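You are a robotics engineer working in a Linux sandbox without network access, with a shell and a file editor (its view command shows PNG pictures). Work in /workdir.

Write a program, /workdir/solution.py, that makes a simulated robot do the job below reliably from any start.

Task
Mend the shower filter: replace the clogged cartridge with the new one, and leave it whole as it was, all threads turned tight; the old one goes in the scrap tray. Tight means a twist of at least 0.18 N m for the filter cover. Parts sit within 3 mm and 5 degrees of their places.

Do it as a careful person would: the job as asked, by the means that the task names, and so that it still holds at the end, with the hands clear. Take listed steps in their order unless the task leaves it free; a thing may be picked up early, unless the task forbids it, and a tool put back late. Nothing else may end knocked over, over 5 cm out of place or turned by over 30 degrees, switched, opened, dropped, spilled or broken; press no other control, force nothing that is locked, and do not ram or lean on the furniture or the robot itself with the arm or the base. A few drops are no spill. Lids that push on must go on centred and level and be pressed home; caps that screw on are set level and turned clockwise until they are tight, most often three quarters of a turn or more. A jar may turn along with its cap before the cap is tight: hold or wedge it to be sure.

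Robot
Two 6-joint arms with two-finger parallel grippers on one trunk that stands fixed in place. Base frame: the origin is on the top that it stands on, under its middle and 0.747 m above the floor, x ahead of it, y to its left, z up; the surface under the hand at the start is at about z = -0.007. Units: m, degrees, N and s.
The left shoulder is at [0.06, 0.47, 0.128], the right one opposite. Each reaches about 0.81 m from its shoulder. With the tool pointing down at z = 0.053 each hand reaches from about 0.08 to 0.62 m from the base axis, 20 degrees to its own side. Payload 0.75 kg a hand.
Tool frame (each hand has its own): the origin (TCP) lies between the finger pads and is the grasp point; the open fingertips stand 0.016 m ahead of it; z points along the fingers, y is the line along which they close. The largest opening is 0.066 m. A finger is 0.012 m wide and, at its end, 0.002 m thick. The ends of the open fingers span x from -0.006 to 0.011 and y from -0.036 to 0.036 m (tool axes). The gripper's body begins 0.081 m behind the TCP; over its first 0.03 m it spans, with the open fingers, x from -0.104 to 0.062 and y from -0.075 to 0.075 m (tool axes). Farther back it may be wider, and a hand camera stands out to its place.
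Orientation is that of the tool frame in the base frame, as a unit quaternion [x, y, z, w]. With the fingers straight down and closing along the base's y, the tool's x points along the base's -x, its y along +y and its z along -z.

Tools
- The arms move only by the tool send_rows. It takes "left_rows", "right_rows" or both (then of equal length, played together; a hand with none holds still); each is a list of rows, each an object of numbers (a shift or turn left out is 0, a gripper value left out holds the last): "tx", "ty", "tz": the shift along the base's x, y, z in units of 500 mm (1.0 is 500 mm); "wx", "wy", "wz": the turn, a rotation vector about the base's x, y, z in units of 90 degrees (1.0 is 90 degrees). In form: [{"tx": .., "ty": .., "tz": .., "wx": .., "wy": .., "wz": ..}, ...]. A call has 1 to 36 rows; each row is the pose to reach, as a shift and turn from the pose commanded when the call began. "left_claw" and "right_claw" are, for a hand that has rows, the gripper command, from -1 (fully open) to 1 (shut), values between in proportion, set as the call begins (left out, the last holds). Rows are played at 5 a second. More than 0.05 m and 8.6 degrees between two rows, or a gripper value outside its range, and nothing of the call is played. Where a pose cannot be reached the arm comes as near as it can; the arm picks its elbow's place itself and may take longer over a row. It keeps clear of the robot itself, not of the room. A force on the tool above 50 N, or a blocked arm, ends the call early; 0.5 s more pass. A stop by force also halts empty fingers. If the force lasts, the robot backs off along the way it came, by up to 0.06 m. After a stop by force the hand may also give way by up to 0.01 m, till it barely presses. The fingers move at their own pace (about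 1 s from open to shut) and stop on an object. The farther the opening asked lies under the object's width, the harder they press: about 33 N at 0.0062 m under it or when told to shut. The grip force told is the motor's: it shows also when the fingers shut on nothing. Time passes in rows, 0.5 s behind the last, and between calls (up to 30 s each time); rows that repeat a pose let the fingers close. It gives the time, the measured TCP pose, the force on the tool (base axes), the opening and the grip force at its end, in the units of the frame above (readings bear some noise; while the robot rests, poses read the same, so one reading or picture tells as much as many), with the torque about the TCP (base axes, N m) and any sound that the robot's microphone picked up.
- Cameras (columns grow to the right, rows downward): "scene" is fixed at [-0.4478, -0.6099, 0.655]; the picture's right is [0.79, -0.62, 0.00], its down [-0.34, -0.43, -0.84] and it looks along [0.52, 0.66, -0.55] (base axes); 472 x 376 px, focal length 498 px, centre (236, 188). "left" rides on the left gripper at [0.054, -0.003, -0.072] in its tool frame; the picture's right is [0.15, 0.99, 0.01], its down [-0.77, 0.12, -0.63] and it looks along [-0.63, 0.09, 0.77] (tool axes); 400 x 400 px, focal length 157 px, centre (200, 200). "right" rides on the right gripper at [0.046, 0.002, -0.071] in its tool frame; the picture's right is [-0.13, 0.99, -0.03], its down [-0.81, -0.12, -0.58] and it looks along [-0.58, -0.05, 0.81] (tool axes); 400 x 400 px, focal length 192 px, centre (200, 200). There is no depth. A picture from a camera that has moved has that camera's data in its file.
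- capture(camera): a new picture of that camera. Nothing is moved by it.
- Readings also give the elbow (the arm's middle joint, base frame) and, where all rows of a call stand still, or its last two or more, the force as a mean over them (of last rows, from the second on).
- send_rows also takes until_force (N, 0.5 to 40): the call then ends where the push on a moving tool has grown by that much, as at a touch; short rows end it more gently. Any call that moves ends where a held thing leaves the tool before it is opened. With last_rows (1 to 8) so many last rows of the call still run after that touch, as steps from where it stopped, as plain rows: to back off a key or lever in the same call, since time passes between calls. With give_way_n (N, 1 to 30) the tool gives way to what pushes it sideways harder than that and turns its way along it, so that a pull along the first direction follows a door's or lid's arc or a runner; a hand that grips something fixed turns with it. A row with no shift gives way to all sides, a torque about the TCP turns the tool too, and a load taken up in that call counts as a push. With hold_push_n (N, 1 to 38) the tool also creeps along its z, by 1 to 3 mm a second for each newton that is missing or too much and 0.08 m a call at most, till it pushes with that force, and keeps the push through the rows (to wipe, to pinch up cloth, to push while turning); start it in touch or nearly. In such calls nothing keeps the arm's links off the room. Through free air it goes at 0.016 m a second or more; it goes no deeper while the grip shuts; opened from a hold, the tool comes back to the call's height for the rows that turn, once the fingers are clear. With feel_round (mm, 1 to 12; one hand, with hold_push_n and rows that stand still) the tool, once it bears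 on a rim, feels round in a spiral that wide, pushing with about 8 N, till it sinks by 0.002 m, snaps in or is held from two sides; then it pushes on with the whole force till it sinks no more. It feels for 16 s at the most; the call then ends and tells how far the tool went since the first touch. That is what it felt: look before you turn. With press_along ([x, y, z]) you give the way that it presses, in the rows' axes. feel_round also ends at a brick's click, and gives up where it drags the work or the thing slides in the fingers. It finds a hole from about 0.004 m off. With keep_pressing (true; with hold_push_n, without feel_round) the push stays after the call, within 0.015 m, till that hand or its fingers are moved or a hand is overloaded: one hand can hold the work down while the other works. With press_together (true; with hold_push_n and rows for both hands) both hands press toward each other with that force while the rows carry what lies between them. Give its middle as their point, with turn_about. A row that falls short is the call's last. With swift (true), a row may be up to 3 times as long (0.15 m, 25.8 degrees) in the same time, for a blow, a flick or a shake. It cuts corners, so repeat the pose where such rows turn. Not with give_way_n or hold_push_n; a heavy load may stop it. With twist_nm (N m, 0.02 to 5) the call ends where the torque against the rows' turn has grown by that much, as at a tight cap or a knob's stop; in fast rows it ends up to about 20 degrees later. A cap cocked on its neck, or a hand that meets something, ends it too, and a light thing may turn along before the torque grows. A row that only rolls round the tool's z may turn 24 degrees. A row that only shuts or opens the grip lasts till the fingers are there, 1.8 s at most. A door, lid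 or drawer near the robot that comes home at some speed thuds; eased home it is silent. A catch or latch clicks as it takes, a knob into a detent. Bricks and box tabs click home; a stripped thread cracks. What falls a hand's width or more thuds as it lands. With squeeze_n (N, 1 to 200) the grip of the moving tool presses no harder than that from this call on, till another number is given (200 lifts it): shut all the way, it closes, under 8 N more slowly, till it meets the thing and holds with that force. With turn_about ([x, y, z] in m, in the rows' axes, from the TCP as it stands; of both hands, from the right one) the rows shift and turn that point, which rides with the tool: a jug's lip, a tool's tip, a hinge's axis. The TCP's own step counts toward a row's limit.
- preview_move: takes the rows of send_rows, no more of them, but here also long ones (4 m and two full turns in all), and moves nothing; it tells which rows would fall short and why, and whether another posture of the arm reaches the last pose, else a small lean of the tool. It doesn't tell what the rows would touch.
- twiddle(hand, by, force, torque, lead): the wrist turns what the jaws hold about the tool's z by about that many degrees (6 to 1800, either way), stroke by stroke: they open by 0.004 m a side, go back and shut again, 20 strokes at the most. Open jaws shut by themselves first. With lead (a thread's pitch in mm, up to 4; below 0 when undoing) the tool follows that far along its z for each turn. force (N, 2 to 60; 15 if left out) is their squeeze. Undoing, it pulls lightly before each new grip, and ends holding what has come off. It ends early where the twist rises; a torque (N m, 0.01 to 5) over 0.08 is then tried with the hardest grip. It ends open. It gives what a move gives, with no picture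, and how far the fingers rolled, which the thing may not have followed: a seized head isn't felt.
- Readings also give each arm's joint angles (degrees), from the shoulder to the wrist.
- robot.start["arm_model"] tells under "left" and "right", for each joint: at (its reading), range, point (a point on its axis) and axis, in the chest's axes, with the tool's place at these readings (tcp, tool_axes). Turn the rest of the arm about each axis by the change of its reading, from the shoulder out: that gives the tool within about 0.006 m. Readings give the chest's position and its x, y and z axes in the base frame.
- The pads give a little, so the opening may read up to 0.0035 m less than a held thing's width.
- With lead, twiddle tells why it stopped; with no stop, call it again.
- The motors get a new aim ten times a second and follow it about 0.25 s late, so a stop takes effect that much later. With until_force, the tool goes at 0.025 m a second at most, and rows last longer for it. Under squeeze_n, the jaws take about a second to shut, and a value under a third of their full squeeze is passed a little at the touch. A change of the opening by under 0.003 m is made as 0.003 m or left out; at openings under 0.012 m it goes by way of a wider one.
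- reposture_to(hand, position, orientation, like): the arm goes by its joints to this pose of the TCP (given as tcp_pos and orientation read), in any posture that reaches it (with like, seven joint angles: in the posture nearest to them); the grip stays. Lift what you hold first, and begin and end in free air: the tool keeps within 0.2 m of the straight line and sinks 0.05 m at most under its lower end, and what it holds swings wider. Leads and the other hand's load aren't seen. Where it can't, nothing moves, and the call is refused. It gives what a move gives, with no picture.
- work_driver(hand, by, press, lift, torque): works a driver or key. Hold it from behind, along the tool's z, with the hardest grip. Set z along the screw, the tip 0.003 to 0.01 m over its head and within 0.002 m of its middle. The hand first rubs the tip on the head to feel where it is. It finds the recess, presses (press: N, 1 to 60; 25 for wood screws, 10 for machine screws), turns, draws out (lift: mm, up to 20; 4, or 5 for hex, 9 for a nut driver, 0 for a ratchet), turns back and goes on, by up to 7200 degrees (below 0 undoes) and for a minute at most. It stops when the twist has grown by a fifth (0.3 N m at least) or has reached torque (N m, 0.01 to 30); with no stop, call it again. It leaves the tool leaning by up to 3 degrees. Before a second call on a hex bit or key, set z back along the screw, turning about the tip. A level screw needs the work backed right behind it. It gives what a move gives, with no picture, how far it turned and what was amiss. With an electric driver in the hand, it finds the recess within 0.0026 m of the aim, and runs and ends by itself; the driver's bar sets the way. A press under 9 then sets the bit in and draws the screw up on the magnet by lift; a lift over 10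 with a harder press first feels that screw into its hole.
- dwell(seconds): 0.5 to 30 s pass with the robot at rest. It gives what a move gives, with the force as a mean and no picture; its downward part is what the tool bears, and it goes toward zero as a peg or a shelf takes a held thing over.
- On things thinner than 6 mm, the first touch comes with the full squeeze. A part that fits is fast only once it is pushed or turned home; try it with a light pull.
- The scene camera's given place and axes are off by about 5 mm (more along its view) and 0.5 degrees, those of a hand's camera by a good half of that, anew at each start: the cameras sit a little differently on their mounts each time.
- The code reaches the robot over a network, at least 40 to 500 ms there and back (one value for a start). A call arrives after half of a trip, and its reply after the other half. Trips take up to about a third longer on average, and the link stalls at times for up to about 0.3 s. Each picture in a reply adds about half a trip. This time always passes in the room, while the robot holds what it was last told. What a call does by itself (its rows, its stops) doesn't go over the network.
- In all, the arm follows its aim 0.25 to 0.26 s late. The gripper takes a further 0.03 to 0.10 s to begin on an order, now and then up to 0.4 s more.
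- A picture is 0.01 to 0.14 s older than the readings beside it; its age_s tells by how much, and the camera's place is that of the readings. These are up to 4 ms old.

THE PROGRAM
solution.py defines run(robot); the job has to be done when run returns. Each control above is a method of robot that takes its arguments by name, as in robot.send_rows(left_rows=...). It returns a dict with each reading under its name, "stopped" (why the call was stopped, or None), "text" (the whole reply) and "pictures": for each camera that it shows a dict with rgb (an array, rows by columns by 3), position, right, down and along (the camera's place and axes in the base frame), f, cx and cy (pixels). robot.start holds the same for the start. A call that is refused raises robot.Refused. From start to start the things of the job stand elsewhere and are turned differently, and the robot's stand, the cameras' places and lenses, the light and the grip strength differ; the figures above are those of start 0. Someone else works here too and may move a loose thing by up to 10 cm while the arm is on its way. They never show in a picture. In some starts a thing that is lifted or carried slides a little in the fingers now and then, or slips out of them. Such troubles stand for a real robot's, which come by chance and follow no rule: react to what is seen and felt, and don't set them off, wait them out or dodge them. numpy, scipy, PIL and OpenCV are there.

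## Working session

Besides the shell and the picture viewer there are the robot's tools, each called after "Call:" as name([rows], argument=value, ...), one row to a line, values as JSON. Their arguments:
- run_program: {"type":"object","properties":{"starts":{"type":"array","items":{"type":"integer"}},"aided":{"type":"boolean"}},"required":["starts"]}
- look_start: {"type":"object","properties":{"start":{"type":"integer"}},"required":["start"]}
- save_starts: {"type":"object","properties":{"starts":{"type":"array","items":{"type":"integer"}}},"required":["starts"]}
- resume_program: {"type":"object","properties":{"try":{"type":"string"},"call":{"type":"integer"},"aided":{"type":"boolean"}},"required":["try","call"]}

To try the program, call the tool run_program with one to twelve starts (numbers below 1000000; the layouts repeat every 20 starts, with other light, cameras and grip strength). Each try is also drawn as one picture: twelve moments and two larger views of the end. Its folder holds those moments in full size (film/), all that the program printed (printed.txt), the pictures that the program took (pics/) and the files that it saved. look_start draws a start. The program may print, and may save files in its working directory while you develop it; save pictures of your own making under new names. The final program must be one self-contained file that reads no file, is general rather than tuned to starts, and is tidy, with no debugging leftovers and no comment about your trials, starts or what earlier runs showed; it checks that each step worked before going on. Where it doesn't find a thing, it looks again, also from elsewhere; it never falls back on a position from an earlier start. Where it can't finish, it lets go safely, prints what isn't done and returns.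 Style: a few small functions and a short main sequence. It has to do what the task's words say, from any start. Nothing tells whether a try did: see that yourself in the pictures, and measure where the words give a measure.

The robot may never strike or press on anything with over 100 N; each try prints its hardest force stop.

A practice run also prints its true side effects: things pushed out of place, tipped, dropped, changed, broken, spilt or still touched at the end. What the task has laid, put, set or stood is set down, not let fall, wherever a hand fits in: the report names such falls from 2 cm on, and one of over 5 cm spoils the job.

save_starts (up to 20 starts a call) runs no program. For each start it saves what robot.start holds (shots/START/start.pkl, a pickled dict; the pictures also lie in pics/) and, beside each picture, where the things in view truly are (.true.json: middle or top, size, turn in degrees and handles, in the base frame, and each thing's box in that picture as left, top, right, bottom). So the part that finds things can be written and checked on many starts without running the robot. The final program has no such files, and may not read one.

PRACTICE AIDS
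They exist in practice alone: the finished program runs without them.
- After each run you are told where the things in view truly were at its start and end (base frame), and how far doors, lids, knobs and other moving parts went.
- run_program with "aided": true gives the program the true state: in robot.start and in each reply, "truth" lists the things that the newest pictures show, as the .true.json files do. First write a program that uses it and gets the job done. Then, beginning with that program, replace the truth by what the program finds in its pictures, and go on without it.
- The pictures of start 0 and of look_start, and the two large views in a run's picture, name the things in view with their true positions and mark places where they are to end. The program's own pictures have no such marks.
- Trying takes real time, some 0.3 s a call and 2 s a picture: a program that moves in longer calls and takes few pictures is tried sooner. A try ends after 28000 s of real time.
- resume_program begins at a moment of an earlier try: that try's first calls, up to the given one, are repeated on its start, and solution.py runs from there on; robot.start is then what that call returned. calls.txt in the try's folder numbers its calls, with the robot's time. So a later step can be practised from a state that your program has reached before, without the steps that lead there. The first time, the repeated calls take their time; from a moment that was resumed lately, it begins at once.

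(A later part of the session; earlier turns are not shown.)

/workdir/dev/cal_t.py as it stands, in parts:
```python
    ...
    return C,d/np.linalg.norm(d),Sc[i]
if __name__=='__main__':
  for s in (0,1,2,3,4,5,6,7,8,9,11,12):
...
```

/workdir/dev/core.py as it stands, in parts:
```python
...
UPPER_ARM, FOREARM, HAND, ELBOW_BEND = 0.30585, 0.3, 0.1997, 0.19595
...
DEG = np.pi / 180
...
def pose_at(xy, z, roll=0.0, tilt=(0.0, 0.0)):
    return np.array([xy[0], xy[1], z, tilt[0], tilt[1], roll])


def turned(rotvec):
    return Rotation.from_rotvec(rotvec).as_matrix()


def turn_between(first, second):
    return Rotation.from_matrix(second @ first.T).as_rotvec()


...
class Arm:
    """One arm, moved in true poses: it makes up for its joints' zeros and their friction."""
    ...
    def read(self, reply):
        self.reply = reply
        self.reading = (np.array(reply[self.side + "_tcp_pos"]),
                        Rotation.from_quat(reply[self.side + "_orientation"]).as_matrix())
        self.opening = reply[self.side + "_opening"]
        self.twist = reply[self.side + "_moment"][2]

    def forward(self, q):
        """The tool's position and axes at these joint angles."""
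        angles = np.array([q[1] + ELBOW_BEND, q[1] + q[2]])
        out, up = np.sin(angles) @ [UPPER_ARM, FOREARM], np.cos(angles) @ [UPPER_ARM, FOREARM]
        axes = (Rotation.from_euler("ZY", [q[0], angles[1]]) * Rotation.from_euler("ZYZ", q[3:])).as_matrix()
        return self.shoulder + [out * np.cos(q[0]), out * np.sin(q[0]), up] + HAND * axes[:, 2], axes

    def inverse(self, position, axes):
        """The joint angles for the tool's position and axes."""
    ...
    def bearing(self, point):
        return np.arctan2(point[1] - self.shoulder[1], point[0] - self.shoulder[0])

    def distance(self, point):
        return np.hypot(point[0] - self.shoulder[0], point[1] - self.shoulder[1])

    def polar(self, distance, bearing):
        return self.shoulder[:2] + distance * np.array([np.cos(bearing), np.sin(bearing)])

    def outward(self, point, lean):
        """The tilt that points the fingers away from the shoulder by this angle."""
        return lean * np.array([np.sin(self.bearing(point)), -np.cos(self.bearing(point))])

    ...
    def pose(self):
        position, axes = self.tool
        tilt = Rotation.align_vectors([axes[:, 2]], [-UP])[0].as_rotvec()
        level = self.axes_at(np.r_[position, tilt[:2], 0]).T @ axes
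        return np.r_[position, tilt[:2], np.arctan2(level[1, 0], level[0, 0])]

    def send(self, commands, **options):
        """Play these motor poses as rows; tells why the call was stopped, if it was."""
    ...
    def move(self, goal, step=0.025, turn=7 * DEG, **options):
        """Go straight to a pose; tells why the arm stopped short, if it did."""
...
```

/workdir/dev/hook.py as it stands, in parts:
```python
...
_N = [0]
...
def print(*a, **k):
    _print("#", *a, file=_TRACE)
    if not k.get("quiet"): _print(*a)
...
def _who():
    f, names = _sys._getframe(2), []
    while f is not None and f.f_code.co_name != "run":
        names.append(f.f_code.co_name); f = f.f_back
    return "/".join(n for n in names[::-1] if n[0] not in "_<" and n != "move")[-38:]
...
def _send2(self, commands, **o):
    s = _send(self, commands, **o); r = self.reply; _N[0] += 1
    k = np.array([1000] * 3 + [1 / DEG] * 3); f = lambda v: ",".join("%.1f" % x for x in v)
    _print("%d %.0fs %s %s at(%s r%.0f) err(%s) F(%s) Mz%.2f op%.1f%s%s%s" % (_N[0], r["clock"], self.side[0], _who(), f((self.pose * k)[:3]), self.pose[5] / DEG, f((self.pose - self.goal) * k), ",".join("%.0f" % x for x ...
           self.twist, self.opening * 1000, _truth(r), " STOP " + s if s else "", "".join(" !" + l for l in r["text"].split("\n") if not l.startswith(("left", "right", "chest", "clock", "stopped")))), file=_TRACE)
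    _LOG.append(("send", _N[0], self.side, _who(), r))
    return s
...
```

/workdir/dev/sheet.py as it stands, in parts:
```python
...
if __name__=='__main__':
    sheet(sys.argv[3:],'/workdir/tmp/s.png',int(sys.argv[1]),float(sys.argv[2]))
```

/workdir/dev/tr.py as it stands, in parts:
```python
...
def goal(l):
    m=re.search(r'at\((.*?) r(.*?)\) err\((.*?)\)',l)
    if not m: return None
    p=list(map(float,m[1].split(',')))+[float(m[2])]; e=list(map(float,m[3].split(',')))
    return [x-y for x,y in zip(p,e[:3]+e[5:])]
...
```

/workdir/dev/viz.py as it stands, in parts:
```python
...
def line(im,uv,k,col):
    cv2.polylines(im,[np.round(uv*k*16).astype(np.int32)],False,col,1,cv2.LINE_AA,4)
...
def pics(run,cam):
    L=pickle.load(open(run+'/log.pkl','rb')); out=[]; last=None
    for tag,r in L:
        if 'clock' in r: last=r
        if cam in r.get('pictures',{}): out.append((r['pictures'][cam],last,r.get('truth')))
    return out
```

View /workdir/start0/pics/000_scene.png

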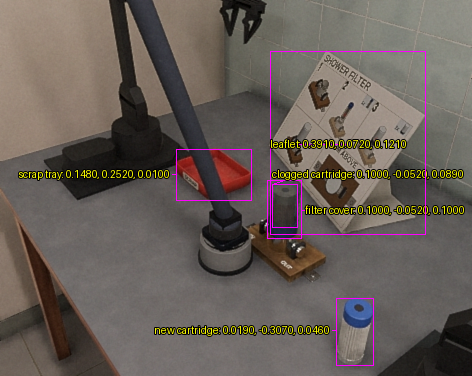

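```bash
cd /workdir && head -c 600 runs/008_start9/calls.txt; python3 - <<'E'
import re
s=open('dev/hook.py').read()
s=s.replace('_LOG.append(("send", _N[0], self.side, _who(), r))','_LOG.append(("send", _N[0], self.side, _who(), r, commands, o, self.errors.copy(), self.goal.copy()))')
open('dev/hook.py','w').write(s)
E
cat > dev/exp_fric.py <<'E'


def run(robot):
    right, left = Arm(robot, "right"), Arm(robot, "left")
    rng = np.random.default_rng(1)
    for arm in (left, right):
        arm.move(pose_at(arm.polar(0.25, arm.bearing(arm.pose)), 0.32, arm.pose[5]))
    for arm in (right, left):
        for k in range(22):
            if arm is right:
                xy = arm.polar(rng.uniform(0.17, 0.48), rng.uniform(-5, 20) * DEG); z = rng.uniform(0.12, 0.26); lean = 0; roll = rng.uniform(-140, 140)
            else:
                d = rng.uniform(0.25, 0.66)
                xy = arm.polar(d, rng.uniform(-84, -78) * DEG); z = rng.uniform(0.24, 0.28); lean = max(0, d - 0.45) * 200; roll = rng.uniform(-20, 20)
            p = pose_at(xy, z, roll * DEG, arm.outward(xy, lean * DEG))
            arm.move(p)
            arm.send([arm.command])
            for j in range(3):
                arm.move(p + np.r_[rng.uniform(-0.015, 0.015, 3), rng.uniform(-3, 3, 3) * DEG], step=0.01)
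        arm.move(pose_at(arm.polar(0.25, arm.bearing(arm.pose)), 0.32, 0))
E
cat dev/core.py dev/exp_fric.py dev/hook.py > solution.py
```

```text
1 2.6 s send_rows
2 4.6 s send_rows
3 7.0 s send_rows
4 7.2 s capture
5 9.4 s send_rows
6 9.7 s capture
7 13.4 s send_rows
8 13.7 s capture
9 17.1 s send_rows
10 17.3 s capture
11 19.3 s send_rows
12 19.6 s capture
13 22.1 s send_rows
14 22.4 s capture
15 24.5 s send_rows
16 24.8 s capture
17 28.5 s send_rows
18 28.8 s capture
19 30.9 s send_rows
20 31.2 s capture
21 33.5 s send_rows
22 33.8 s capture
23 37.0 s send_rows
24 37.3 s capture
25 39.4 s send_rows
26 39.7 s capture
27 43.2 s send_rows
28 43.5 s capture
29 47.1 s send_rows
30 47.4 s capture
31 48.9 s send_rows
32 49.2 s capture
33 51
```

Call:
run_program(starts=[0,1,2,3,9], aided=true)

```text
start 0: the program ran to its end; ended at 387 s after 229 calls; force stops 16, the hardest at 88 N; side effects: none; picture: runs/009_start0/film.png
truly, at the start (base frame, m): new cartridge middle [0.019, -0.307, 0.046], turned 38.0 degrees; filter cover middle [0.1, -0.052, 0.1], turned 127.0 degrees; clogged cartridge middle [0.1, -0.052, 0.089], turned -91.0 degrees; tape measure middle [0.489, -0.614, 0.029], turned -130.0 degrees; scrap tray middle [0.148, 0.252, 0.01], turned -92.0 degrees; leaflet middle [0.391, 0.072, 0.121], turned -109.0 degrees
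truly, at the end (base frame, m): new cartridge middle [0.019, -0.307, 0.046], turned 38.0 degrees; filter cover middle [0.1, -0.052, 0.1], turned 127.0 degrees; clogged cartridge middle [0.1, -0.052, 0.089], turned -91.0 degrees; scrap tray middle [0.148, 0.252, 0.01], turned -92.0 degrees; cross handle middle [0.193, -0.467, 0.002], turned -17.0 degrees; leaflet middle [0.391, 0.072, 0.121], turned -109.0 degrees; tape measure middle [0.489, -0.614, 0.029], turned -130.0 degrees

start 1: the program ran to its end; ended at 368 s after 230 calls; force stops 3, the hardest at 58 N; side effects: none; picture: runs/009_start1/film.png
truly, at the start (base frame, m): new cartridge middle [0.169, -0.316, 0.052], turned -59.0 degrees; filter cover middle [0.149, -0.089, 0.106], turned 10.0 degrees; clogged cartridge middle [0.149, -0.089, 0.096], turned -92.0 degrees; scrap top [0.227, 0.209, 0.002], turned -86.0 degrees; cross handle middle [0.29, -0.434, 0.008], turned -19.0 degrees; leaflet middle [0.432, -0.1, 0.136], turned -95.0 degrees; scrap tray middle [0.227, 0.209, 0.014], turned -86.0 degrees
truly, at the end (base frame, m): new cartridge middle [0.169, -0.316, 0.052], turned -59.0 degrees; filter cover middle [0.149, -0.089, 0.106], turned 10.0 degrees; clogged cartridge middle [0.149, -0.089, 0.096], turned -92.0 degrees; scrap top [0.227, 0.209, 0.002], turned -86.0 degrees; cross handle middle [0.29, -0.434, 0.008], turned -19.0 degrees; scrap tray middle [0.227, 0.209, 0.014], turned -86.0 degrees; leaflet middle [0.349, -0.095, 0.136], turned -113.0 degrees; tape measure middle [0.471, -0.65, 0.032], turned -83.0 degrees

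start 2: the program ran to its end; ended at 326 s after 231 calls; force stops 0; side effects: none; picture: runs/009_start2/film.png
truly, at the start (base frame, m): new cartridge middle [0.114, -0.236, 0.051], turned -32.0 degrees; filter cover middle [0.187, -0.073, 0.101], turned 29.0 degrees; clogged cartridge middle [0.187, -0.073, 0.092], turned -77.0 degrees; scrap top [0.167, 0.228, 0.004], turned -65.0 degrees; leaflet middle [0.486, -0.126, 0.124], turned -83.0 degrees; scrap tray middle [0.167, 0.228, 0.016], turned -65.0 degrees; cross handle middle [0.389, -0.41, 0.009], turned 47.0 degrees
truly, at the end (base frame, m): new cartridge middle [0.114, -0.236, 0.051], turned -32.0 degrees; filter cover middle [0.187, -0.073, 0.101], turned 29.0 degrees; clogged cartridge middle [0.187, -0.073, 0.092], turned -77.0 degrees; scrap top [0.167, 0.228, 0.004], turned -65.0 degrees; scrap tray middle [0.167, 0.228, 0.016], turned -65.0 degrees; cross handle middle [0.389, -0.41, 0.009], turned 47.0 degrees; leaflet middle [0.488, -0.122, 0.124], turned -83.0 degrees

start 3: the program ran to its end; ended at 338 s after 229 calls; force stops 21, the hardest at 74 N; side effects: none; picture: runs/009_start3/film.png
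truly, at the start (base frame, m): new cartridge middle [0.175, -0.088, 0.048], turned 49.0 degrees; filter cover middle [0.093, -0.153, 0.1], turned -98.0 degrees; clogged cartridge middle [0.093, -0.153, 0.091], turned -98.0 degrees; scrap top [0.202, 0.115, -0.002], turned -107.0 degrees; leaflet middle [0.376, -0.163, 0.134], turned -91.0 degrees; cross handle middle [0.237, -0.541, 0.003], turned -19.0 degrees; tape measure middle [0.333, -0.701, 0.026], turned -64.0 degrees
truly, at the end (base frame, m): new cartridge middle [0.175, -0.088, 0.048], turned 49.0 degrees; filter cover middle [0.093, -0.153, 0.1], turned -98.0 degrees; clogged cartridge middle [0.093, -0.153, 0.091], turned -98.0 degrees; scrap top [0.202, 0.115, -0.002], turned -107.0 degrees; scrap tray middle [0.202, 0.115, 0.011], turned -107.0 degrees; cross handle middle [0.237, -0.541, 0.003], turned -19.0 degrees; leaflet middle [0.377, -0.137, 0.134], turned -97.0 degrees; tape measure middle [0.333, -0.701, 0.026], turned -64.0 degrees

start 9: the program ran to its end; ended at 369 s after 231 calls; force stops 0; side effects: none; picture: runs/009_start9/film.png
truly, at the start (base frame, m): new cartridge middle [0.158, -0.275, 0.048], turned -62.0 degrees; filter cover middle [0.175, -0.02, 0.099], turned -91.0 degrees; clogged cartridge middle [0.175, -0.02, 0.09], turned -91.0 degrees; scrap top [0.25, 0.261, 0.0], turned -84.0 degrees; leaflet middle [0.415, -0.118, 0.127], turned -93.0 degrees; scrap tray middle [0.25, 0.261, 0.012], turned -84.0 degrees; cross handle middle [0.37, -0.429, 0.004], turned 56.0 degrees
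truly, at the end (base frame, m): new cartridge middle [0.103, -0.246, 0.048], turned -72.0 degrees; filter cover middle [0.175, -0.02, 0.099], turned -91.0 degrees; clogged cartridge middle [0.175, -0.02, 0.09], turned -91.0 degrees; scrap top [0.25, 0.261, 0.0], turned -84.0 degrees; cross handle middle [0.37, -0.429, 0.004], turned 56.0 degrees; scrap tray middle [0.25, 0.261, 0.012], turned -84.0 degrees; leaflet middle [0.328, -0.112, 0.127], turned -125.0 degrees; tape measure middle [0.476, -0.57, 0.026], turned -76.0 degrees
```

```bash
cd /workdir && for s in 0 1 3; do grep STOP runs/009_start$s/trace.txt | cut -c1-190 | head -4; done
```

```text
35 65s r  at(487.6,-366.3,218.3 r77) err(-28.9,-13.2,-12.5,-1.2,2.6,4.1) F(8,2,6) Mz0.03 op66.1 STOP stopped in row 11 (right hand): the force on the tool passed its limit at 65 N (the readi
37 68s r  at(483.8,-366.0,221.6 r77) err(-35.6,-25.5,-14.8,-1.4,7.2,4.8) F(-3,-1,-4) Mz-0.02 op66.1 STOP stopped in row 3 (right hand): the force on the tool passed its limit at 78 N (the re
38 70s r  at(483.0,-363.7,225.3 r78) err(-24.9,0.4,-5.6,-2.2,6.7,3.6) F(-8,-2,2) Mz-0.08 op66.1 STOP stopped in row 3 (right hand): the force on the tool passed its limit at 60 N (the readin
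39 71s r  at(480.6,-364.3,227.5 r78) err(-36.7,-0.7,-17.2,-0.8,8.2,3.4) F(-1,1,-2) Mz-0.04 op66.1 STOP stopped in row 3 (right hand): the force on the tool passed its limit at 76 N (the read
40 69s r  at(312.5,-415.7,182.9 r-2) err(49.5,6.2,36.6,3.4,-5.2,28.0) F(-6,-1,-5) Mz-0.05 op66.0 STOP stopped in row 15 (right hand): the force on the tool passed its limit at 58 N (the read
103 174s r  at(489.8,-479.6,204.2 r-26) err(-8.3,19.2,-11.2,0.2,4.5,-9.6) F(3,-1,4) Mz0.03 op66.0 STOP stopped in row 12 (right hand): the force on the tool passed its limit at 50 N (the rea
107 180s r  at(491.3,-506.0,213.1 r-19) err(-11.1,-9.1,-13.4,-0.4,3.7,-1.8) F(3,1,1) Mz0.04 op66.0 STOP stopped in row 2 (right hand): the force on the tool passed its limit at 50 N (the rea
3 6s r  at(358.1,-354.2,178.0 r116) err(-13.1,10.1,37.8,0.9,-2.4,-9.4) F(-1,-1,-6) Mz-0.02 op63.3 STOP stopped in row 15 (right hand): the force on the tool passed its limit at 68 N (the rea
13 20s r  at(457.6,-390.5,233.7 r71) err(-28.8,21.6,42.2,2.2,-1.4,-0.3) F(2,1,8) Mz0.11 op62.2 STOP stopped in row 6 (right hand): the force on the tool passed its limit at 60 N (the reading
15 23s r  at(458.3,-389.6,231.0 r70) err(-17.6,12.9,34.0,0.9,-1.5,-2.3) F(-2,-0,0) Mz0.04 op56.0 STOP stopped in row 5 (right hand): the force on the tool passed its limit at 65 N (the readi
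16 25s r  at(459.7,-387.2,231.8 r74) err(-17.5,37.4,29.6,1.4,-2.3,3.8) F(4,0,7) Mz0.01 op53.2 STOP stopped in row 5 (right hand): the force on the tool passed its limit at 50 N (the readings
```

View /workdir/runs/009_start9/film.png

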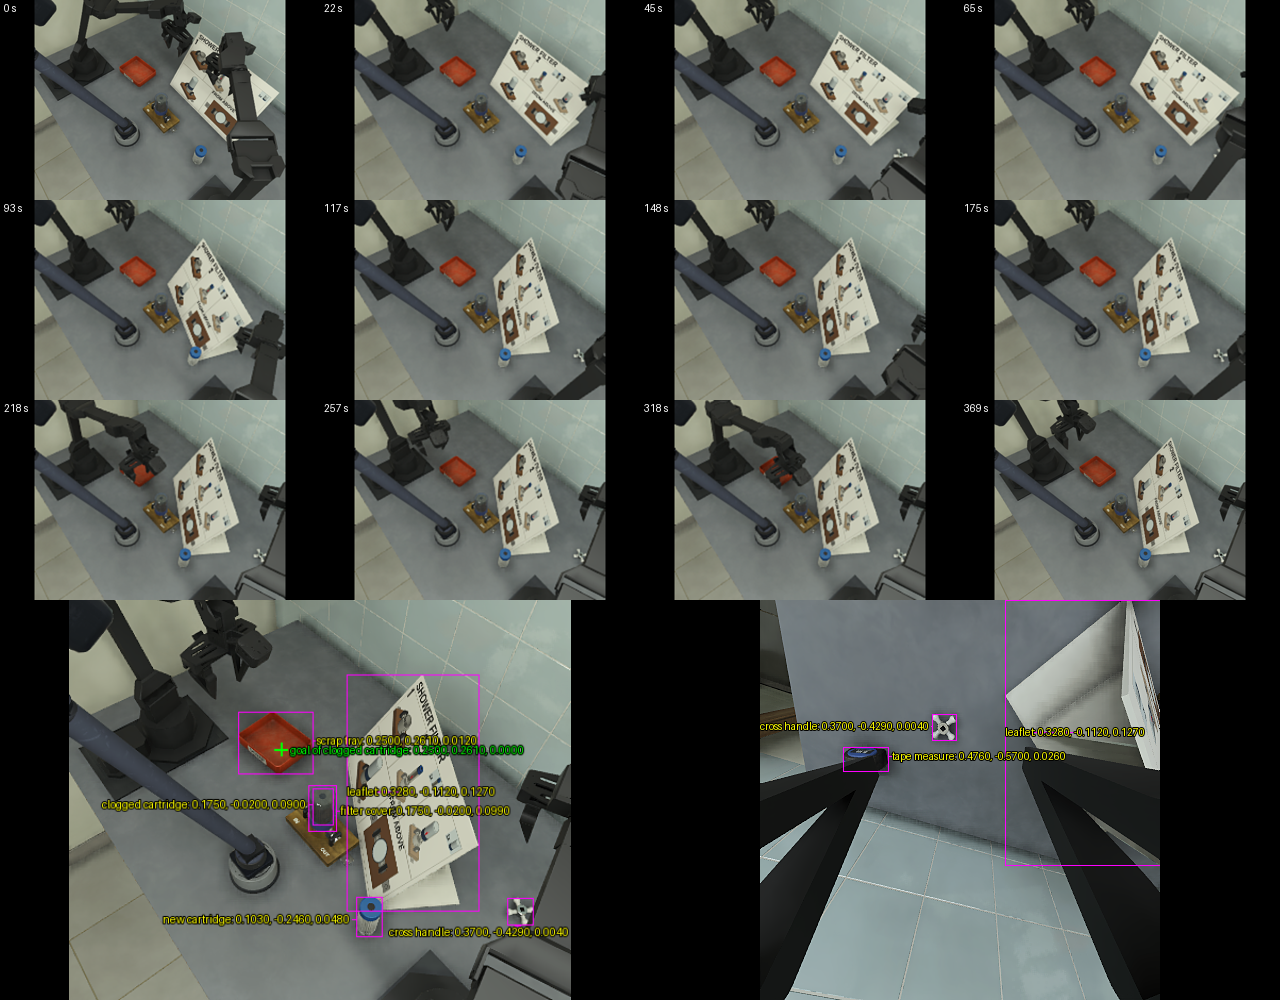

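```bash
cd /workdir && cat > dev/fric.py <<'E'
import sys,pickle,numpy as np
sys.path.insert(0,'dev')
from core import *
import matplotlib
np.set_printoptions(linewidth=200,suppress=True,precision=2)
E
python3 -c "import matplotlib" 2>&1; cat > dev/fric.py <<'E'
import sys,pickle,numpy as np,types
sys.path.insert(0,'dev')
from core import *
np.set_printoptions(linewidth=200,suppress=True,precision=2)
def data(run,side):
    L=pickle.load(open(run+'/log.pkl','rb'))
    arm=Arm(types.SimpleNamespace(start=L[0][4]),side); out=[]; prev=arm.inverse(*arm.reading)
    for e in L[1:]:
        if e[0]!='send' or e[2]!=side: continue
        r,cm=e[4],e[5]; arm.read(r); q=arm.inverse(*arm.reading); qc=arm.inverse(*cm[-1])
        dc=qc-arm.inverse(*cm[-2]) if len(cm)>1 else q-prev
        out.append(dict(q=q,lag=qc-q,dq=q-prev,dc=dc,stop=bool(r['stopped']),n=len(cm),F=np.array(r[side+'_force']),M=np.array(r[side+'_moment']),pos=arm.reading[0],ax=arm.reading[1])); prev=q
    return arm,out
def arms(q):
    a=np.array([q[1]+ELBOW_BEND,q[1]+q[2],q[1]+q[2]+q[4]])
    return np.sin(a)
if __name__=='__main__':
  W,Hh=300,200
  rows=[]
  for s in (2,9,1):
    for side in ('right','left'):
        arm,D=data('runs/009_start%d'%s,side)
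        D=[d for d in D if not d['stop']]
        ims=[]
        for j in range(6):
            im=np.full((Hh,W,3),255,np.uint8)
            for g in np.arange(-1.5,1.6,0.5): cv2.line(im,(0,int(Hh/2-g*60)),(W,int(Hh/2-g*60)),(200,200,200) if g else (0,0,0))
            for d in D:
                x=arm.distance(d['pos']-HAND*d['ax'][:,2])
                mv=abs(d['dq'][j])>0.15*DEG and np.sign(d['dq'][j])==np.sign(d['dc'][j])
                if mv: cv2.circle(im,(int((x-0.1)*600),int(Hh/2-d['lag'][j]/DEG*60)),2 if d['n']>4 else 1,(0,0,255) if d['dq'][j]>0 else (255,0,0),-1)
            cv2.putText(im,'%d %s j%d'%(s,side,j),(3,12),0,0.4,(0,0,0)); ims.append(im)
        rows.append(np.hstack(ims))
  cv2.imwrite('tmp/s.png',np.vstack(rows))
E
python3 dev/fric.py
```

```text
Traceback (most recent call last):
  File "<string>", line 1, in <module>
    import matplotlib
ModuleNotFoundError: No module named 'matplotlib'
```

View /workdir/tmp/s.png

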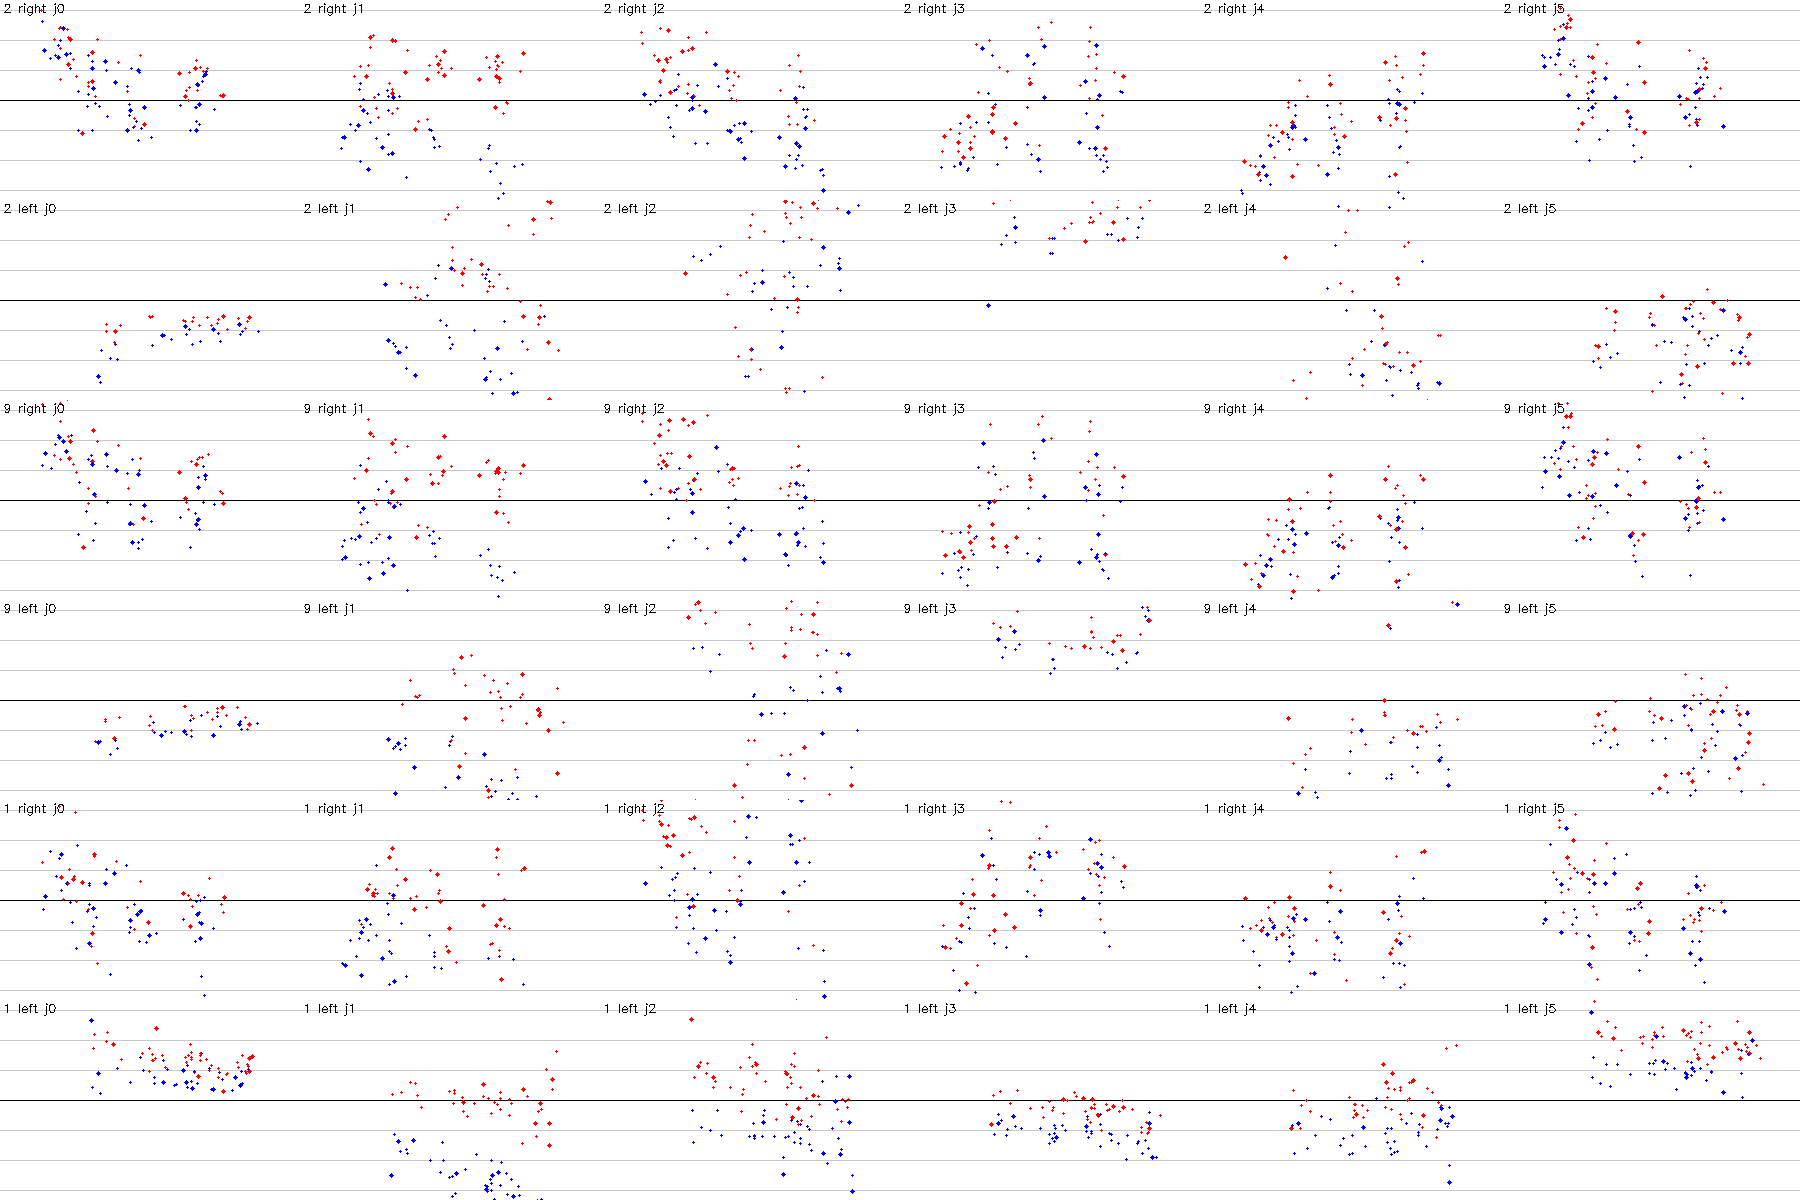

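```bash
cd /workdir && cat > dev/fric2.py <<'E'
from fric import *
W,Hh=300,200
rows=[]
for s,side in ((2,'right'),(2,'left'),(9,'right'),(9,'left'),(1,'left'),(0,'left')):
    arm,D=data('runs/009_start%d'%s,side)
    L=pickle.load(open('runs/009_start%d/log.pkl'%s,'rb')); st=L[0][4]
    D=[d for d in D if not d['stop']]
    C=[arm.forward(d['q']+d['lag']) for d in D]; Q=np.array([d['q'] for d in D])
    mv=np.array([(abs(d['dq'])>0.15*DEG)&(np.sign(d['dq'])==np.sign(d['dc'])) for d in D]); sg=np.array([np.sign(d['dq']) for d in D])
    A=np.array([arms(q) for q in Q])
    def lags(x): return np.array([arm.inverse(p+x[:3],a@turned(x[3:6])) for p,a in C])-Q
    X=np.array([arm.distance(d['pos']-HAND*d['ax'][:,2]) for d in D])
    def res(x):
        m=sg*x[6:12]; m[:,1]+=x[12]+x[13]*X+sg[:,1]*x[14]*X; m[:,2]+=x[15]*A[:,1]
        return ((lags(x)-m)[mv])/DEG
    r=least_squares(res,np.zeros(16),loss='cauchy',f_scale=0.1,x_scale=0.003)
    print(s,side,r.x[:3]*1000,r.x[3:]/DEG,np.median(abs(r.fun)),np.array(st[side+'_tcp_pos'])*1000,Rotation.from_matrix(Rotation.from_quat(st[side+'_orientation']).as_matrix().T@np.diag([-1,1,-1])).as_rotvec()/DEG)
    G=lags(r.x); ims=[]
    for j in range(6):
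        im=np.full((Hh,W,3),255,np.uint8)
        for g in np.arange(-1.5,1.6,0.5): cv2.line(im,(0,int(Hh/2-g*60)),(W,int(Hh/2-g*60)),(200,200,200) if g else (0,0,0))
        for i,d in enumerate(D):
            if mv[i,j]: cv2.circle(im,(int((X[i]-0.1)*600),int(Hh/2-G[i,j]/DEG*60)),2 if d['n']>4 else 1,(0,0,255) if d['dq'][j]>0 else (255,0,0),-1)
        cv2.putText(im,'%d %s j%d'%(s,side,j),(3,12),0,0.4,(0,0,0)); ims.append(im)
    rows.append(np.hstack(ims))
cv2.imwrite('tmp/s.png',np.vstack(rows))
E
python3 dev/fric2.py
```

```text
2 right [-1.01 -0.64  4.97] [-0.73 -0.52  0.06  0.11 -0.02  0.38  0.2   0.24  0.23  0.3  -3.07  1.8  -0.41] 0.09521611184729928 [ 282.5 -212.9  303.7] [-0.46 -0.34  0.34]
2 left [-0.7   0.48 10.55] [ 1.24 -0.66  0.08  0.15  0.86  0.52  0.22  0.21  0.2  -0.33 -0.44 -1.07 -0.66] 0.2774601556595408 [287.7  17.4 235.6] [ 1.03 -0.46 -0.23]
9 right [-0.38 -0.62  6.04] [-0.76 -0.63  0.05  0.14  0.12  0.41  0.16  0.25  0.22  0.4  -3.32  1.42 -0.53] 0.11441215714453319 [ 298.2 -187.8  282.5] [-0.46 -0.46  0.34]
9 left [-0.59  0.84  8.86] [ 0.95 -0.73  0.04  0.12  0.11  0.47  0.15  0.33  0.16  0.39 -3.82  1.49 -0.47] 0.2992516602836176 [340.   92.8 234.7] [ 0.69 -0.57 -0.34]
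1 left [-2.56  0.98  3.42] [-0.3  -0.24 -0.25  0.17 -0.1   0.46  0.21  0.33  0.22 -0.07 -2.4   1.91 -0.35] 0.1378529033265009 [300.7 470.2 324.5] [ 0.11 -0.69  0.  ]
0 left [ 1.23 -0.79 -0.02] [-0.08  0.16 -0.16  0.14  0.07  0.54  0.18  0.26  0.15  0.17 -2.92  1.8  -0.24] 0.11043345373470115 [395.9 469.5 255. ] [ 0.11 -0.8   0.  ]
```

View /workdir/tmp/s.png

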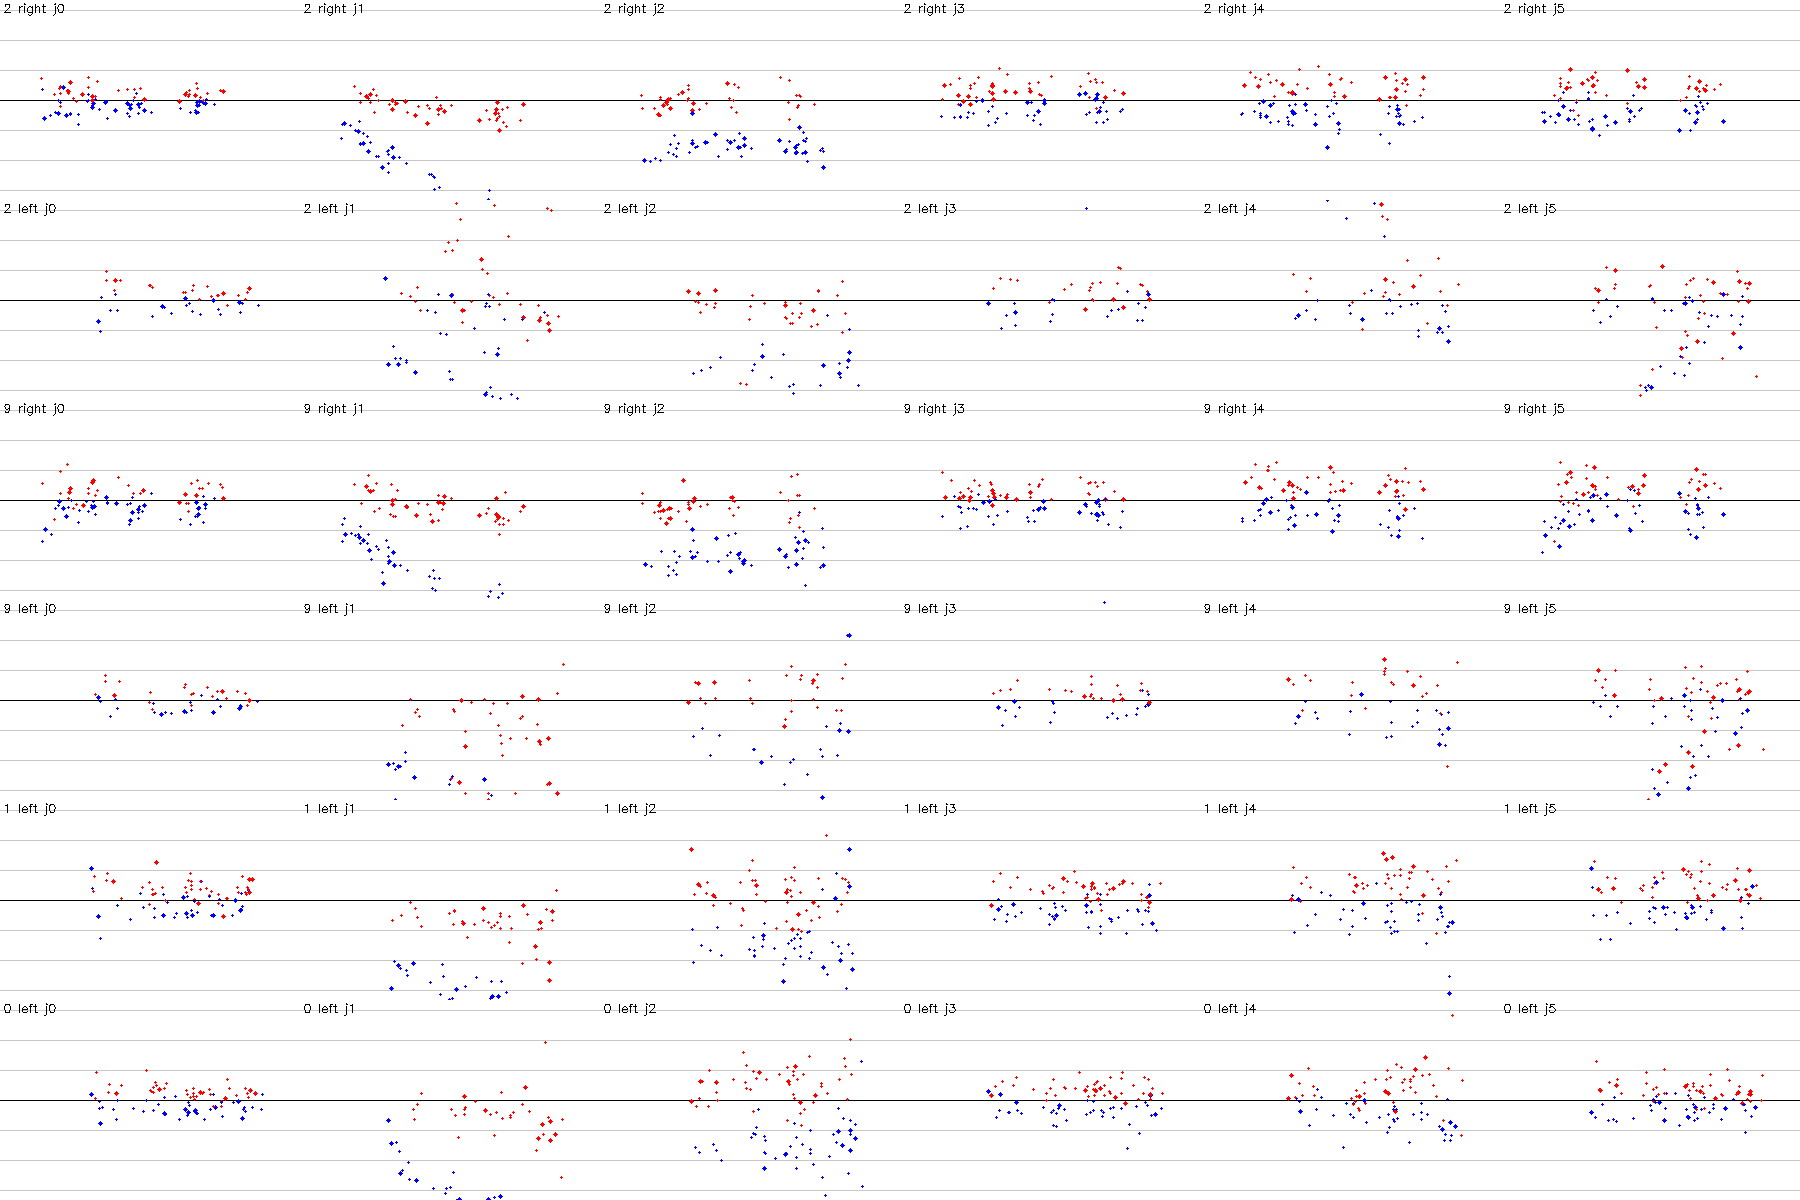

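```bash
cd /workdir && grep -h '!' runs/009_start2/trace.txt runs/009_start9/trace.txt | cut -c1-420 | head -5; grep -h STOP runs/009_start1/trace.txt | head -2 | cut -c90-700; cat > dev/fric3.py <<'E'
from fric import *
arm,D=data('runs/009_start2','right')
x=np.r_[np.array([-1.01,-0.64,4.97])/1000,np.radians([-0.73,-0.52,0.06])]
def jac(q):
    p,a=arm.forward(q); J=[]
    for j in range(6):
        p2,a2=arm.forward(q+1e-5*np.eye(6)[j]); J.append(np.r_[p2-p,turn_between(a,a2)]/1e-5)
    return np.array(J)
for d in D[6:36]:
    p,a=arm.forward(d['q']+d['lag']); lag=arm.inverse(p+x[:3],a@turned(x[3:]))-d['q']
    print('%2d'%d['n'],' '.join('%6.1f'%v for v in d['dq']/DEG),'|',' '.join('%5.2f'%v for v in lag/DEG),'|',' '.join('%5.2f'%v for v in -jac(d['q'])@np.r_[d['F'],d['M']]))
E
python3 dev/fric3.py
```

```text
 op66.0 STOP stopped in row 15 (right hand): the force on the tool passed its limit at 58 N (the readings are from after the stop); the commanded pose is now the measured one !stops so far: 1, the hardest at 58 N
3 op66.0 STOP stopped in row 12 (right hand): the force on the tool passed its limit at 50 N (the readings are from after the stop); the commanded pose is now the measured one !stops so far: 2, the hardest at 58 N
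 2    1.7   -1.3    1.8   -2.3    2.6    0.9 |  0.17 -1.49  0.26 -0.26  0.06 -0.08 |  0.04  0.15  3.24 -0.07  2.33 -0.05
 9   -0.5   -4.2  -20.0    1.8   20.9  -63.0 | -0.14 -1.10 -0.72  0.14  0.27 -0.20 | -0.36 -1.45 -0.95 -0.16  0.58 -0.07
 1    0.0    0.0   -0.1   -0.0    0.1    0.0 | -0.15 -1.15 -0.61  0.14  0.21 -0.20 | -0.18 -1.38 -0.86  0.01  0.58 -0.03
 2   -3.0   -0.7    3.4    2.7   -2.8   -3.8 | -0.09 -1.25  0.02  0.20 -0.28 -0.32 | -0.18 -0.26  2.69 -0.11  1.69 -0.03
 3    3.4   -0.4   -2.8   -1.5   -0.4    3.4 |  0.18 -1.05 -0.68 -0.26 -0.11 -0.06 |  0.06 -1.33 -1.42 -0.06 -0.06 -0.02
 3   -3.8    0.7   -0.3    0.9    3.6   -2.0 | -0.27 -0.14 -0.71  0.27  0.43 -0.37 | -0.20  0.06 -1.17 -0.04 -0.55 -0.04
 6   -8.4   22.5  -14.7   -2.5   -7.3   10.2 | -0.03 -0.51 -0.47 -0.18 -0.38  0.30 |  0.23 -0.50 -2.50 -0.04 -1.83  0.01
 1    0.0   -0.0    0.0   -0.1   -0.2    0.2 | -0.03 -0.47 -0.49 -0.13 -0.16  0.14 | -0.14  0.34 -0.65 -0.24 -0.90  0.01
 2    1.1   -3.7    4.3    1.4   -2.3    1.0 |  0.05 -1.65 -0.05  0.44 -0.23  0.18 |  0.32  0.27  3.39  0.24  2.16  0.01
 3   -3.7    2.8   -5.0    1.1    6.1   -2.3 | -0.10 -0.34 -0.75  0.30  0.32 -0.22 | -0.16 -0.48 -2.86  0.07 -1.69 -0.03
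 1    0.2    0.3    1.3   -0.9   -1.3   -0.7 |  0.19 -0.30 -0.13 -0.21 -0.10 -0.32 | -0.28  0.80  0.80 -0.26 -0.03 -0.00
 9    6.5  -37.0   32.7   -2.3    2.2   61.3 |  0.08 -1.13  0.13 -0.01  0.27  0.27 | -0.10 -0.11  2.18 -0.16  1.75 -0.00
 1    0.0   -0.0    0.1   -0.0    0.0    0.0 |  0.04 -1.08 -0.00  0.03  0.24  0.23 |  0.33  0.10  2.51  0.21  1.78  0.03
 2    0.1   -1.6   -1.5    0.2    3.1   -2.6 |  0.24 -0.93 -0.81  0.05  0.33 -0.05 |  0.03 -0.88 -0.64  0.09  0.66 -0.05
 3    0.1    4.0   -2.1    2.7   -1.4   -0.5 |  0.00 -0.07 -0.87  0.14 -0.09 -0.37 | -0.01 -0.22 -2.01  0.14 -1.39 -0.00
 3   -1.3    1.1   -1.0   -5.0    2.1    2.7 |  0.08 -0.14 -0.67 -0.11  0.12  0.21 |  0.34 -0.25 -2.03  0.14 -0.68  0.06
20   -5.9    3.9   -0.5    2.9   -5.3 -137.9 | -0.04 -0.03 -0.70  0.14 -0.08 -0.28 |  0.05 -0.11 -1.77  0.08 -1.26  0.00
12   -2.4    3.4   -1.2    1.1   -1.8  -82.3 | -0.18 -0.26 -0.58  0.13 -0.40 -0.38 |  0.17 -0.60 -2.49  0.18 -1.52 -0.01
 1    0.0   -0.1    0.1   -0.0   -0.2    0.0 | -0.18 -0.17 -0.66  0.13 -0.25 -0.38 |  0.08 -0.40 -2.07  0.17 -1.37 -0.03
 2   -2.8   -2.8    4.0   -0.7   -3.7    0.9 | -0.03 -1.07 -0.05 -0.23 -0.17  0.08 |  0.11 -0.26  2.14  0.06  1.27  0.04
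 3    4.5    3.6   -5.3    0.0    6.4   -0.1 |  0.15 -0.11 -0.94 -0.03  0.56  0.05 |  0.08 -0.33 -2.28  0.16 -0.90  0.04
 2   -1.5    2.8   -2.3   -1.2    0.5   -1.4 | -0.22 -0.09 -0.82 -0.26 -0.23 -0.14 | -0.07 -0.30 -2.46 -0.26 -1.62 -0.06
20   -5.0   -9.3   18.5    1.4  -13.3  136.9 | -0.06 -0.95 -0.06  0.00 -0.21  0.24 | -0.11  0.12  2.75 -0.06  1.34  0.03
 4   -0.9   -1.6    3.3    0.0   -2.5   27.6 | -0.03 -0.86 -0.02 -0.20 -0.29  0.33 |  0.01 -0.05  2.25 -0.08  1.17 -0.01
 1   -0.0   -0.1    0.1    0.0   -0.0    0.1 | -0.03 -0.81 -0.08 -0.20 -0.28  0.27 |  0.05 -0.07  2.50 -0.01  1.38  0.01
 2   -2.0    3.0   -1.6   -1.0   -0.2    0.4 |  0.01 -0.04 -0.79 -0.38 -0.22  0.12 | -0.12 -0.32 -2.30 -0.26 -1.41 -0.02
 3    5.0   -2.9   -0.1   -0.4    1.3   -0.5 |  0.38 -0.91 -0.86 -0.19  0.13  0.01 |  0.26 -1.04 -0.95  0.23  0.53  0.02
 3   -4.0   -2.6    5.0   -0.2   -3.0    2.2 | -0.41 -0.94  0.09  0.30 -0.35 -0.27 | -0.02  0.16  2.27  0.07  1.02  0.05
11   18.8   46.3  -70.3    1.3   25.6   -3.0 |  0.15 -0.07 -1.12  0.11  0.38 -0.36 |  0.52 -1.30 -3.61  0.29 -2.44 -0.02
 1   -0.0    0.1   -0.3    0.1    0.2   -0.1 |  0.17 -0.21 -0.86  0.03  0.18 -0.24 |  0.21 -1.07 -3.58  0.09 -2.60 -0.06
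```

```bash
cd /workdir && python3 - <<'E'
import pickle,re,collections
seen={}
for s in (2,9,0):
    for e in pickle.load(open('runs/009_start%d/log.pkl'%s,'rb'))[1:]:
        for l in e[4]['text'].split('\n'):
            k=re.sub(r'[-\d.]+','#',l)
            if k not in seen: seen[k]=1; print(s,e[1],l[:400])
print(e[4].keys())
import sys; sys.path.insert(0,'dev')
from fric import *
arm,D=data('runs/009_start2','left')
x=np.r_[np.array([-0.7,0.48,10.55])/1000,np.radians([1.24,-0.66,0.08])]
for i,d in enumerate(D):
    p,a=arm.forward(d['q']+d['lag']); 
    if d['n']>4: print(i,'%2d'%d['n'],(d['q']/DEG).round(),(p+x[:3]-d['pos'])*1000,turn_between(d['ax'],a@turned(x[3:]))/DEG)
E
```

```text
2 1 clock: 2.8
2 1 left_tcp_pos: [0.1704, 0.2474, 0.3271]
2 1 left_orientation: [0.002, 1.0, -0.004, 0.0]
2 1 left_force: [3.7, -5.5, 6.2]
2 1 left_moment: [-0.25, -0.18, -0.01]
2 1 left_opening: 0.0659
2 1 left_grasp_force: 0.1
2 1 left_joint angles: [63.5, -18.3, 0.0, 89.8, 0.2, 108.1, 63.3]
2 1 left_elbow: [0.0431, 0.5041, 0.4321]
2 1 right_tcp_pos: [0.2824, -0.213, 0.3037]
2 1 right_orientation: [-0.003, 1.0, -0.004, -0.003]
2 1 right_force: [-0.6, -1.3, -0.4]
2 1 right_moment: [0.0, 0.16, 0.05]
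2 1 right_opening: 0.0659
2 1 right_grasp_force: 0.1
2 1 right_joint angles: [49.1, -1.6, 0.0, 77.3, 0.1, 104.9, 48.8]
2 1 right_elbow: [0.0938, -0.4311, 0.4299]
2 1 left joints allow a turn about the tool's z of: [230.0, -110.0]
2 1 chest position: [-0.0001, 0.0001, 0.128]
2 1 chest axes: [[1.0, 0.0, 0.0], [0.0, 1.0, 0.0], [0.0, 0.0, 1.0]]
2 2 right joints allow a turn about the tool's z of: [120.0, -220.0]
2 5 left_mean force: [3.62, -6.55, 4.66]
2 5 right_mean force: [0.29, 0.0, 3.93]
2 185 left hand out of reach, approached as far as the arm can: row 2 (row 2: the arm is stretched; short by 0.009 m and 2.0 degrees)
0 35 stops so far: 1, the hardest at 65 N
0 35 stopped in row 11 (right hand): the force on the tool passed its limit at 65 N (the readings are from after the stop); the commanded pose is now the measured one
dict_keys(['stopped', 'text', 'clock', 'left_tcp_pos', 'left_orientation', 'left_force', 'left_moment', 'left_opening', 'left_grasp_force', 'left_joint angles', 'left_elbow', 'right_tcp_pos', 'right_orientation', 'right_force', 'right_moment', 'right_opening', 'right_grasp_force', 'right_joint angles', 'right_elbow', "left joints allow a turn about the tool's z of", 'chest position', 'chest axes', 'stops so far', 'truth', 'pictures'])
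0 11 [-63. -18.  90.  -0. 108. -63.] [-2.52  3.14  3.91] [-0.87 -0.38 -0.21]
1 12 [-79.   2.  85.  -1.  94. -13.] [-0.34 -3.87  6.12] [-1.44 -0.17 -0.66]
16  9 [-79.  36.  41.  -2.  71.  14.] [-0.96 -3.   12.77] [-2.05 -0.47 -0.09]
21  9 [-81.  11.  66.  -1. 104. -11.] [-1.28  5.15 11.56] [-1.31 -0.06  0.02]
26  7 [-82.  33.  38.  -1.  82. -11.] [-0.14 -2.36 12.25] [-2.   -0.4  -0.31]
31  6 [-83.  20.  59.  -1. 100.   1.] [-0.54  3.99 14.54] [-1.66 -0.21 -0.3 ]
36  7 [-80. -12.  94.  -2.  99.  20.] [0.33 3.48 5.2 ] [-1.14  0.   -0.2 ]
41 10 [-79.  27.  42.  -1.  99. -13.] [ 0.59 -0.53  8.75] [-1.31 -0.16 -0.03]
51  7 [-83. -18. 105.  -1.  94.  16.] [-1.63  1.55  4.38] [-1.22 -0.22 -0.5 ]
61 15 [-78.  39.  30.  -1.  77.  16.] [ 1.96  0.56 11.74] [-1.41 -0.48 -0.04]
66 11 [-75.  -1.  81.  -2.  97. -17.] [-18.46   0.97  11.32] [ 1.27 -1.19 -2.03]
71 10 [-80.  31.  39.  -4.  87.   8.] [-17.11  -4.53  12.98] [-0.19 -2.91 -1.37]
75  5 [-80.  39.  24.  -7.  96.   5.] [-16.79  -3.46  12.14] [ 0.11 -2.69 -1.08]
76  6 [-79.  14.  69.  -3.  97.  11.] [-17.86   0.88  16.2 ] [-0.45 -2.44 -2.48]
101  7 [-79.   9.  73.  -4.  99.  21.] [-16.86  -6.12  10.11] [-0.24 -2.52 -2.61]
106 11 [-77.  36.  41.  -5.  65.   4.] [-16.26  -5.75  15.24] [-0.08 -2.88 -0.23]
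111 17 [-72. -19.  91.  -3. 107.   3.] [-16.21  -0.64   6.91] [ 1.32 -1.68 -2.06]
```

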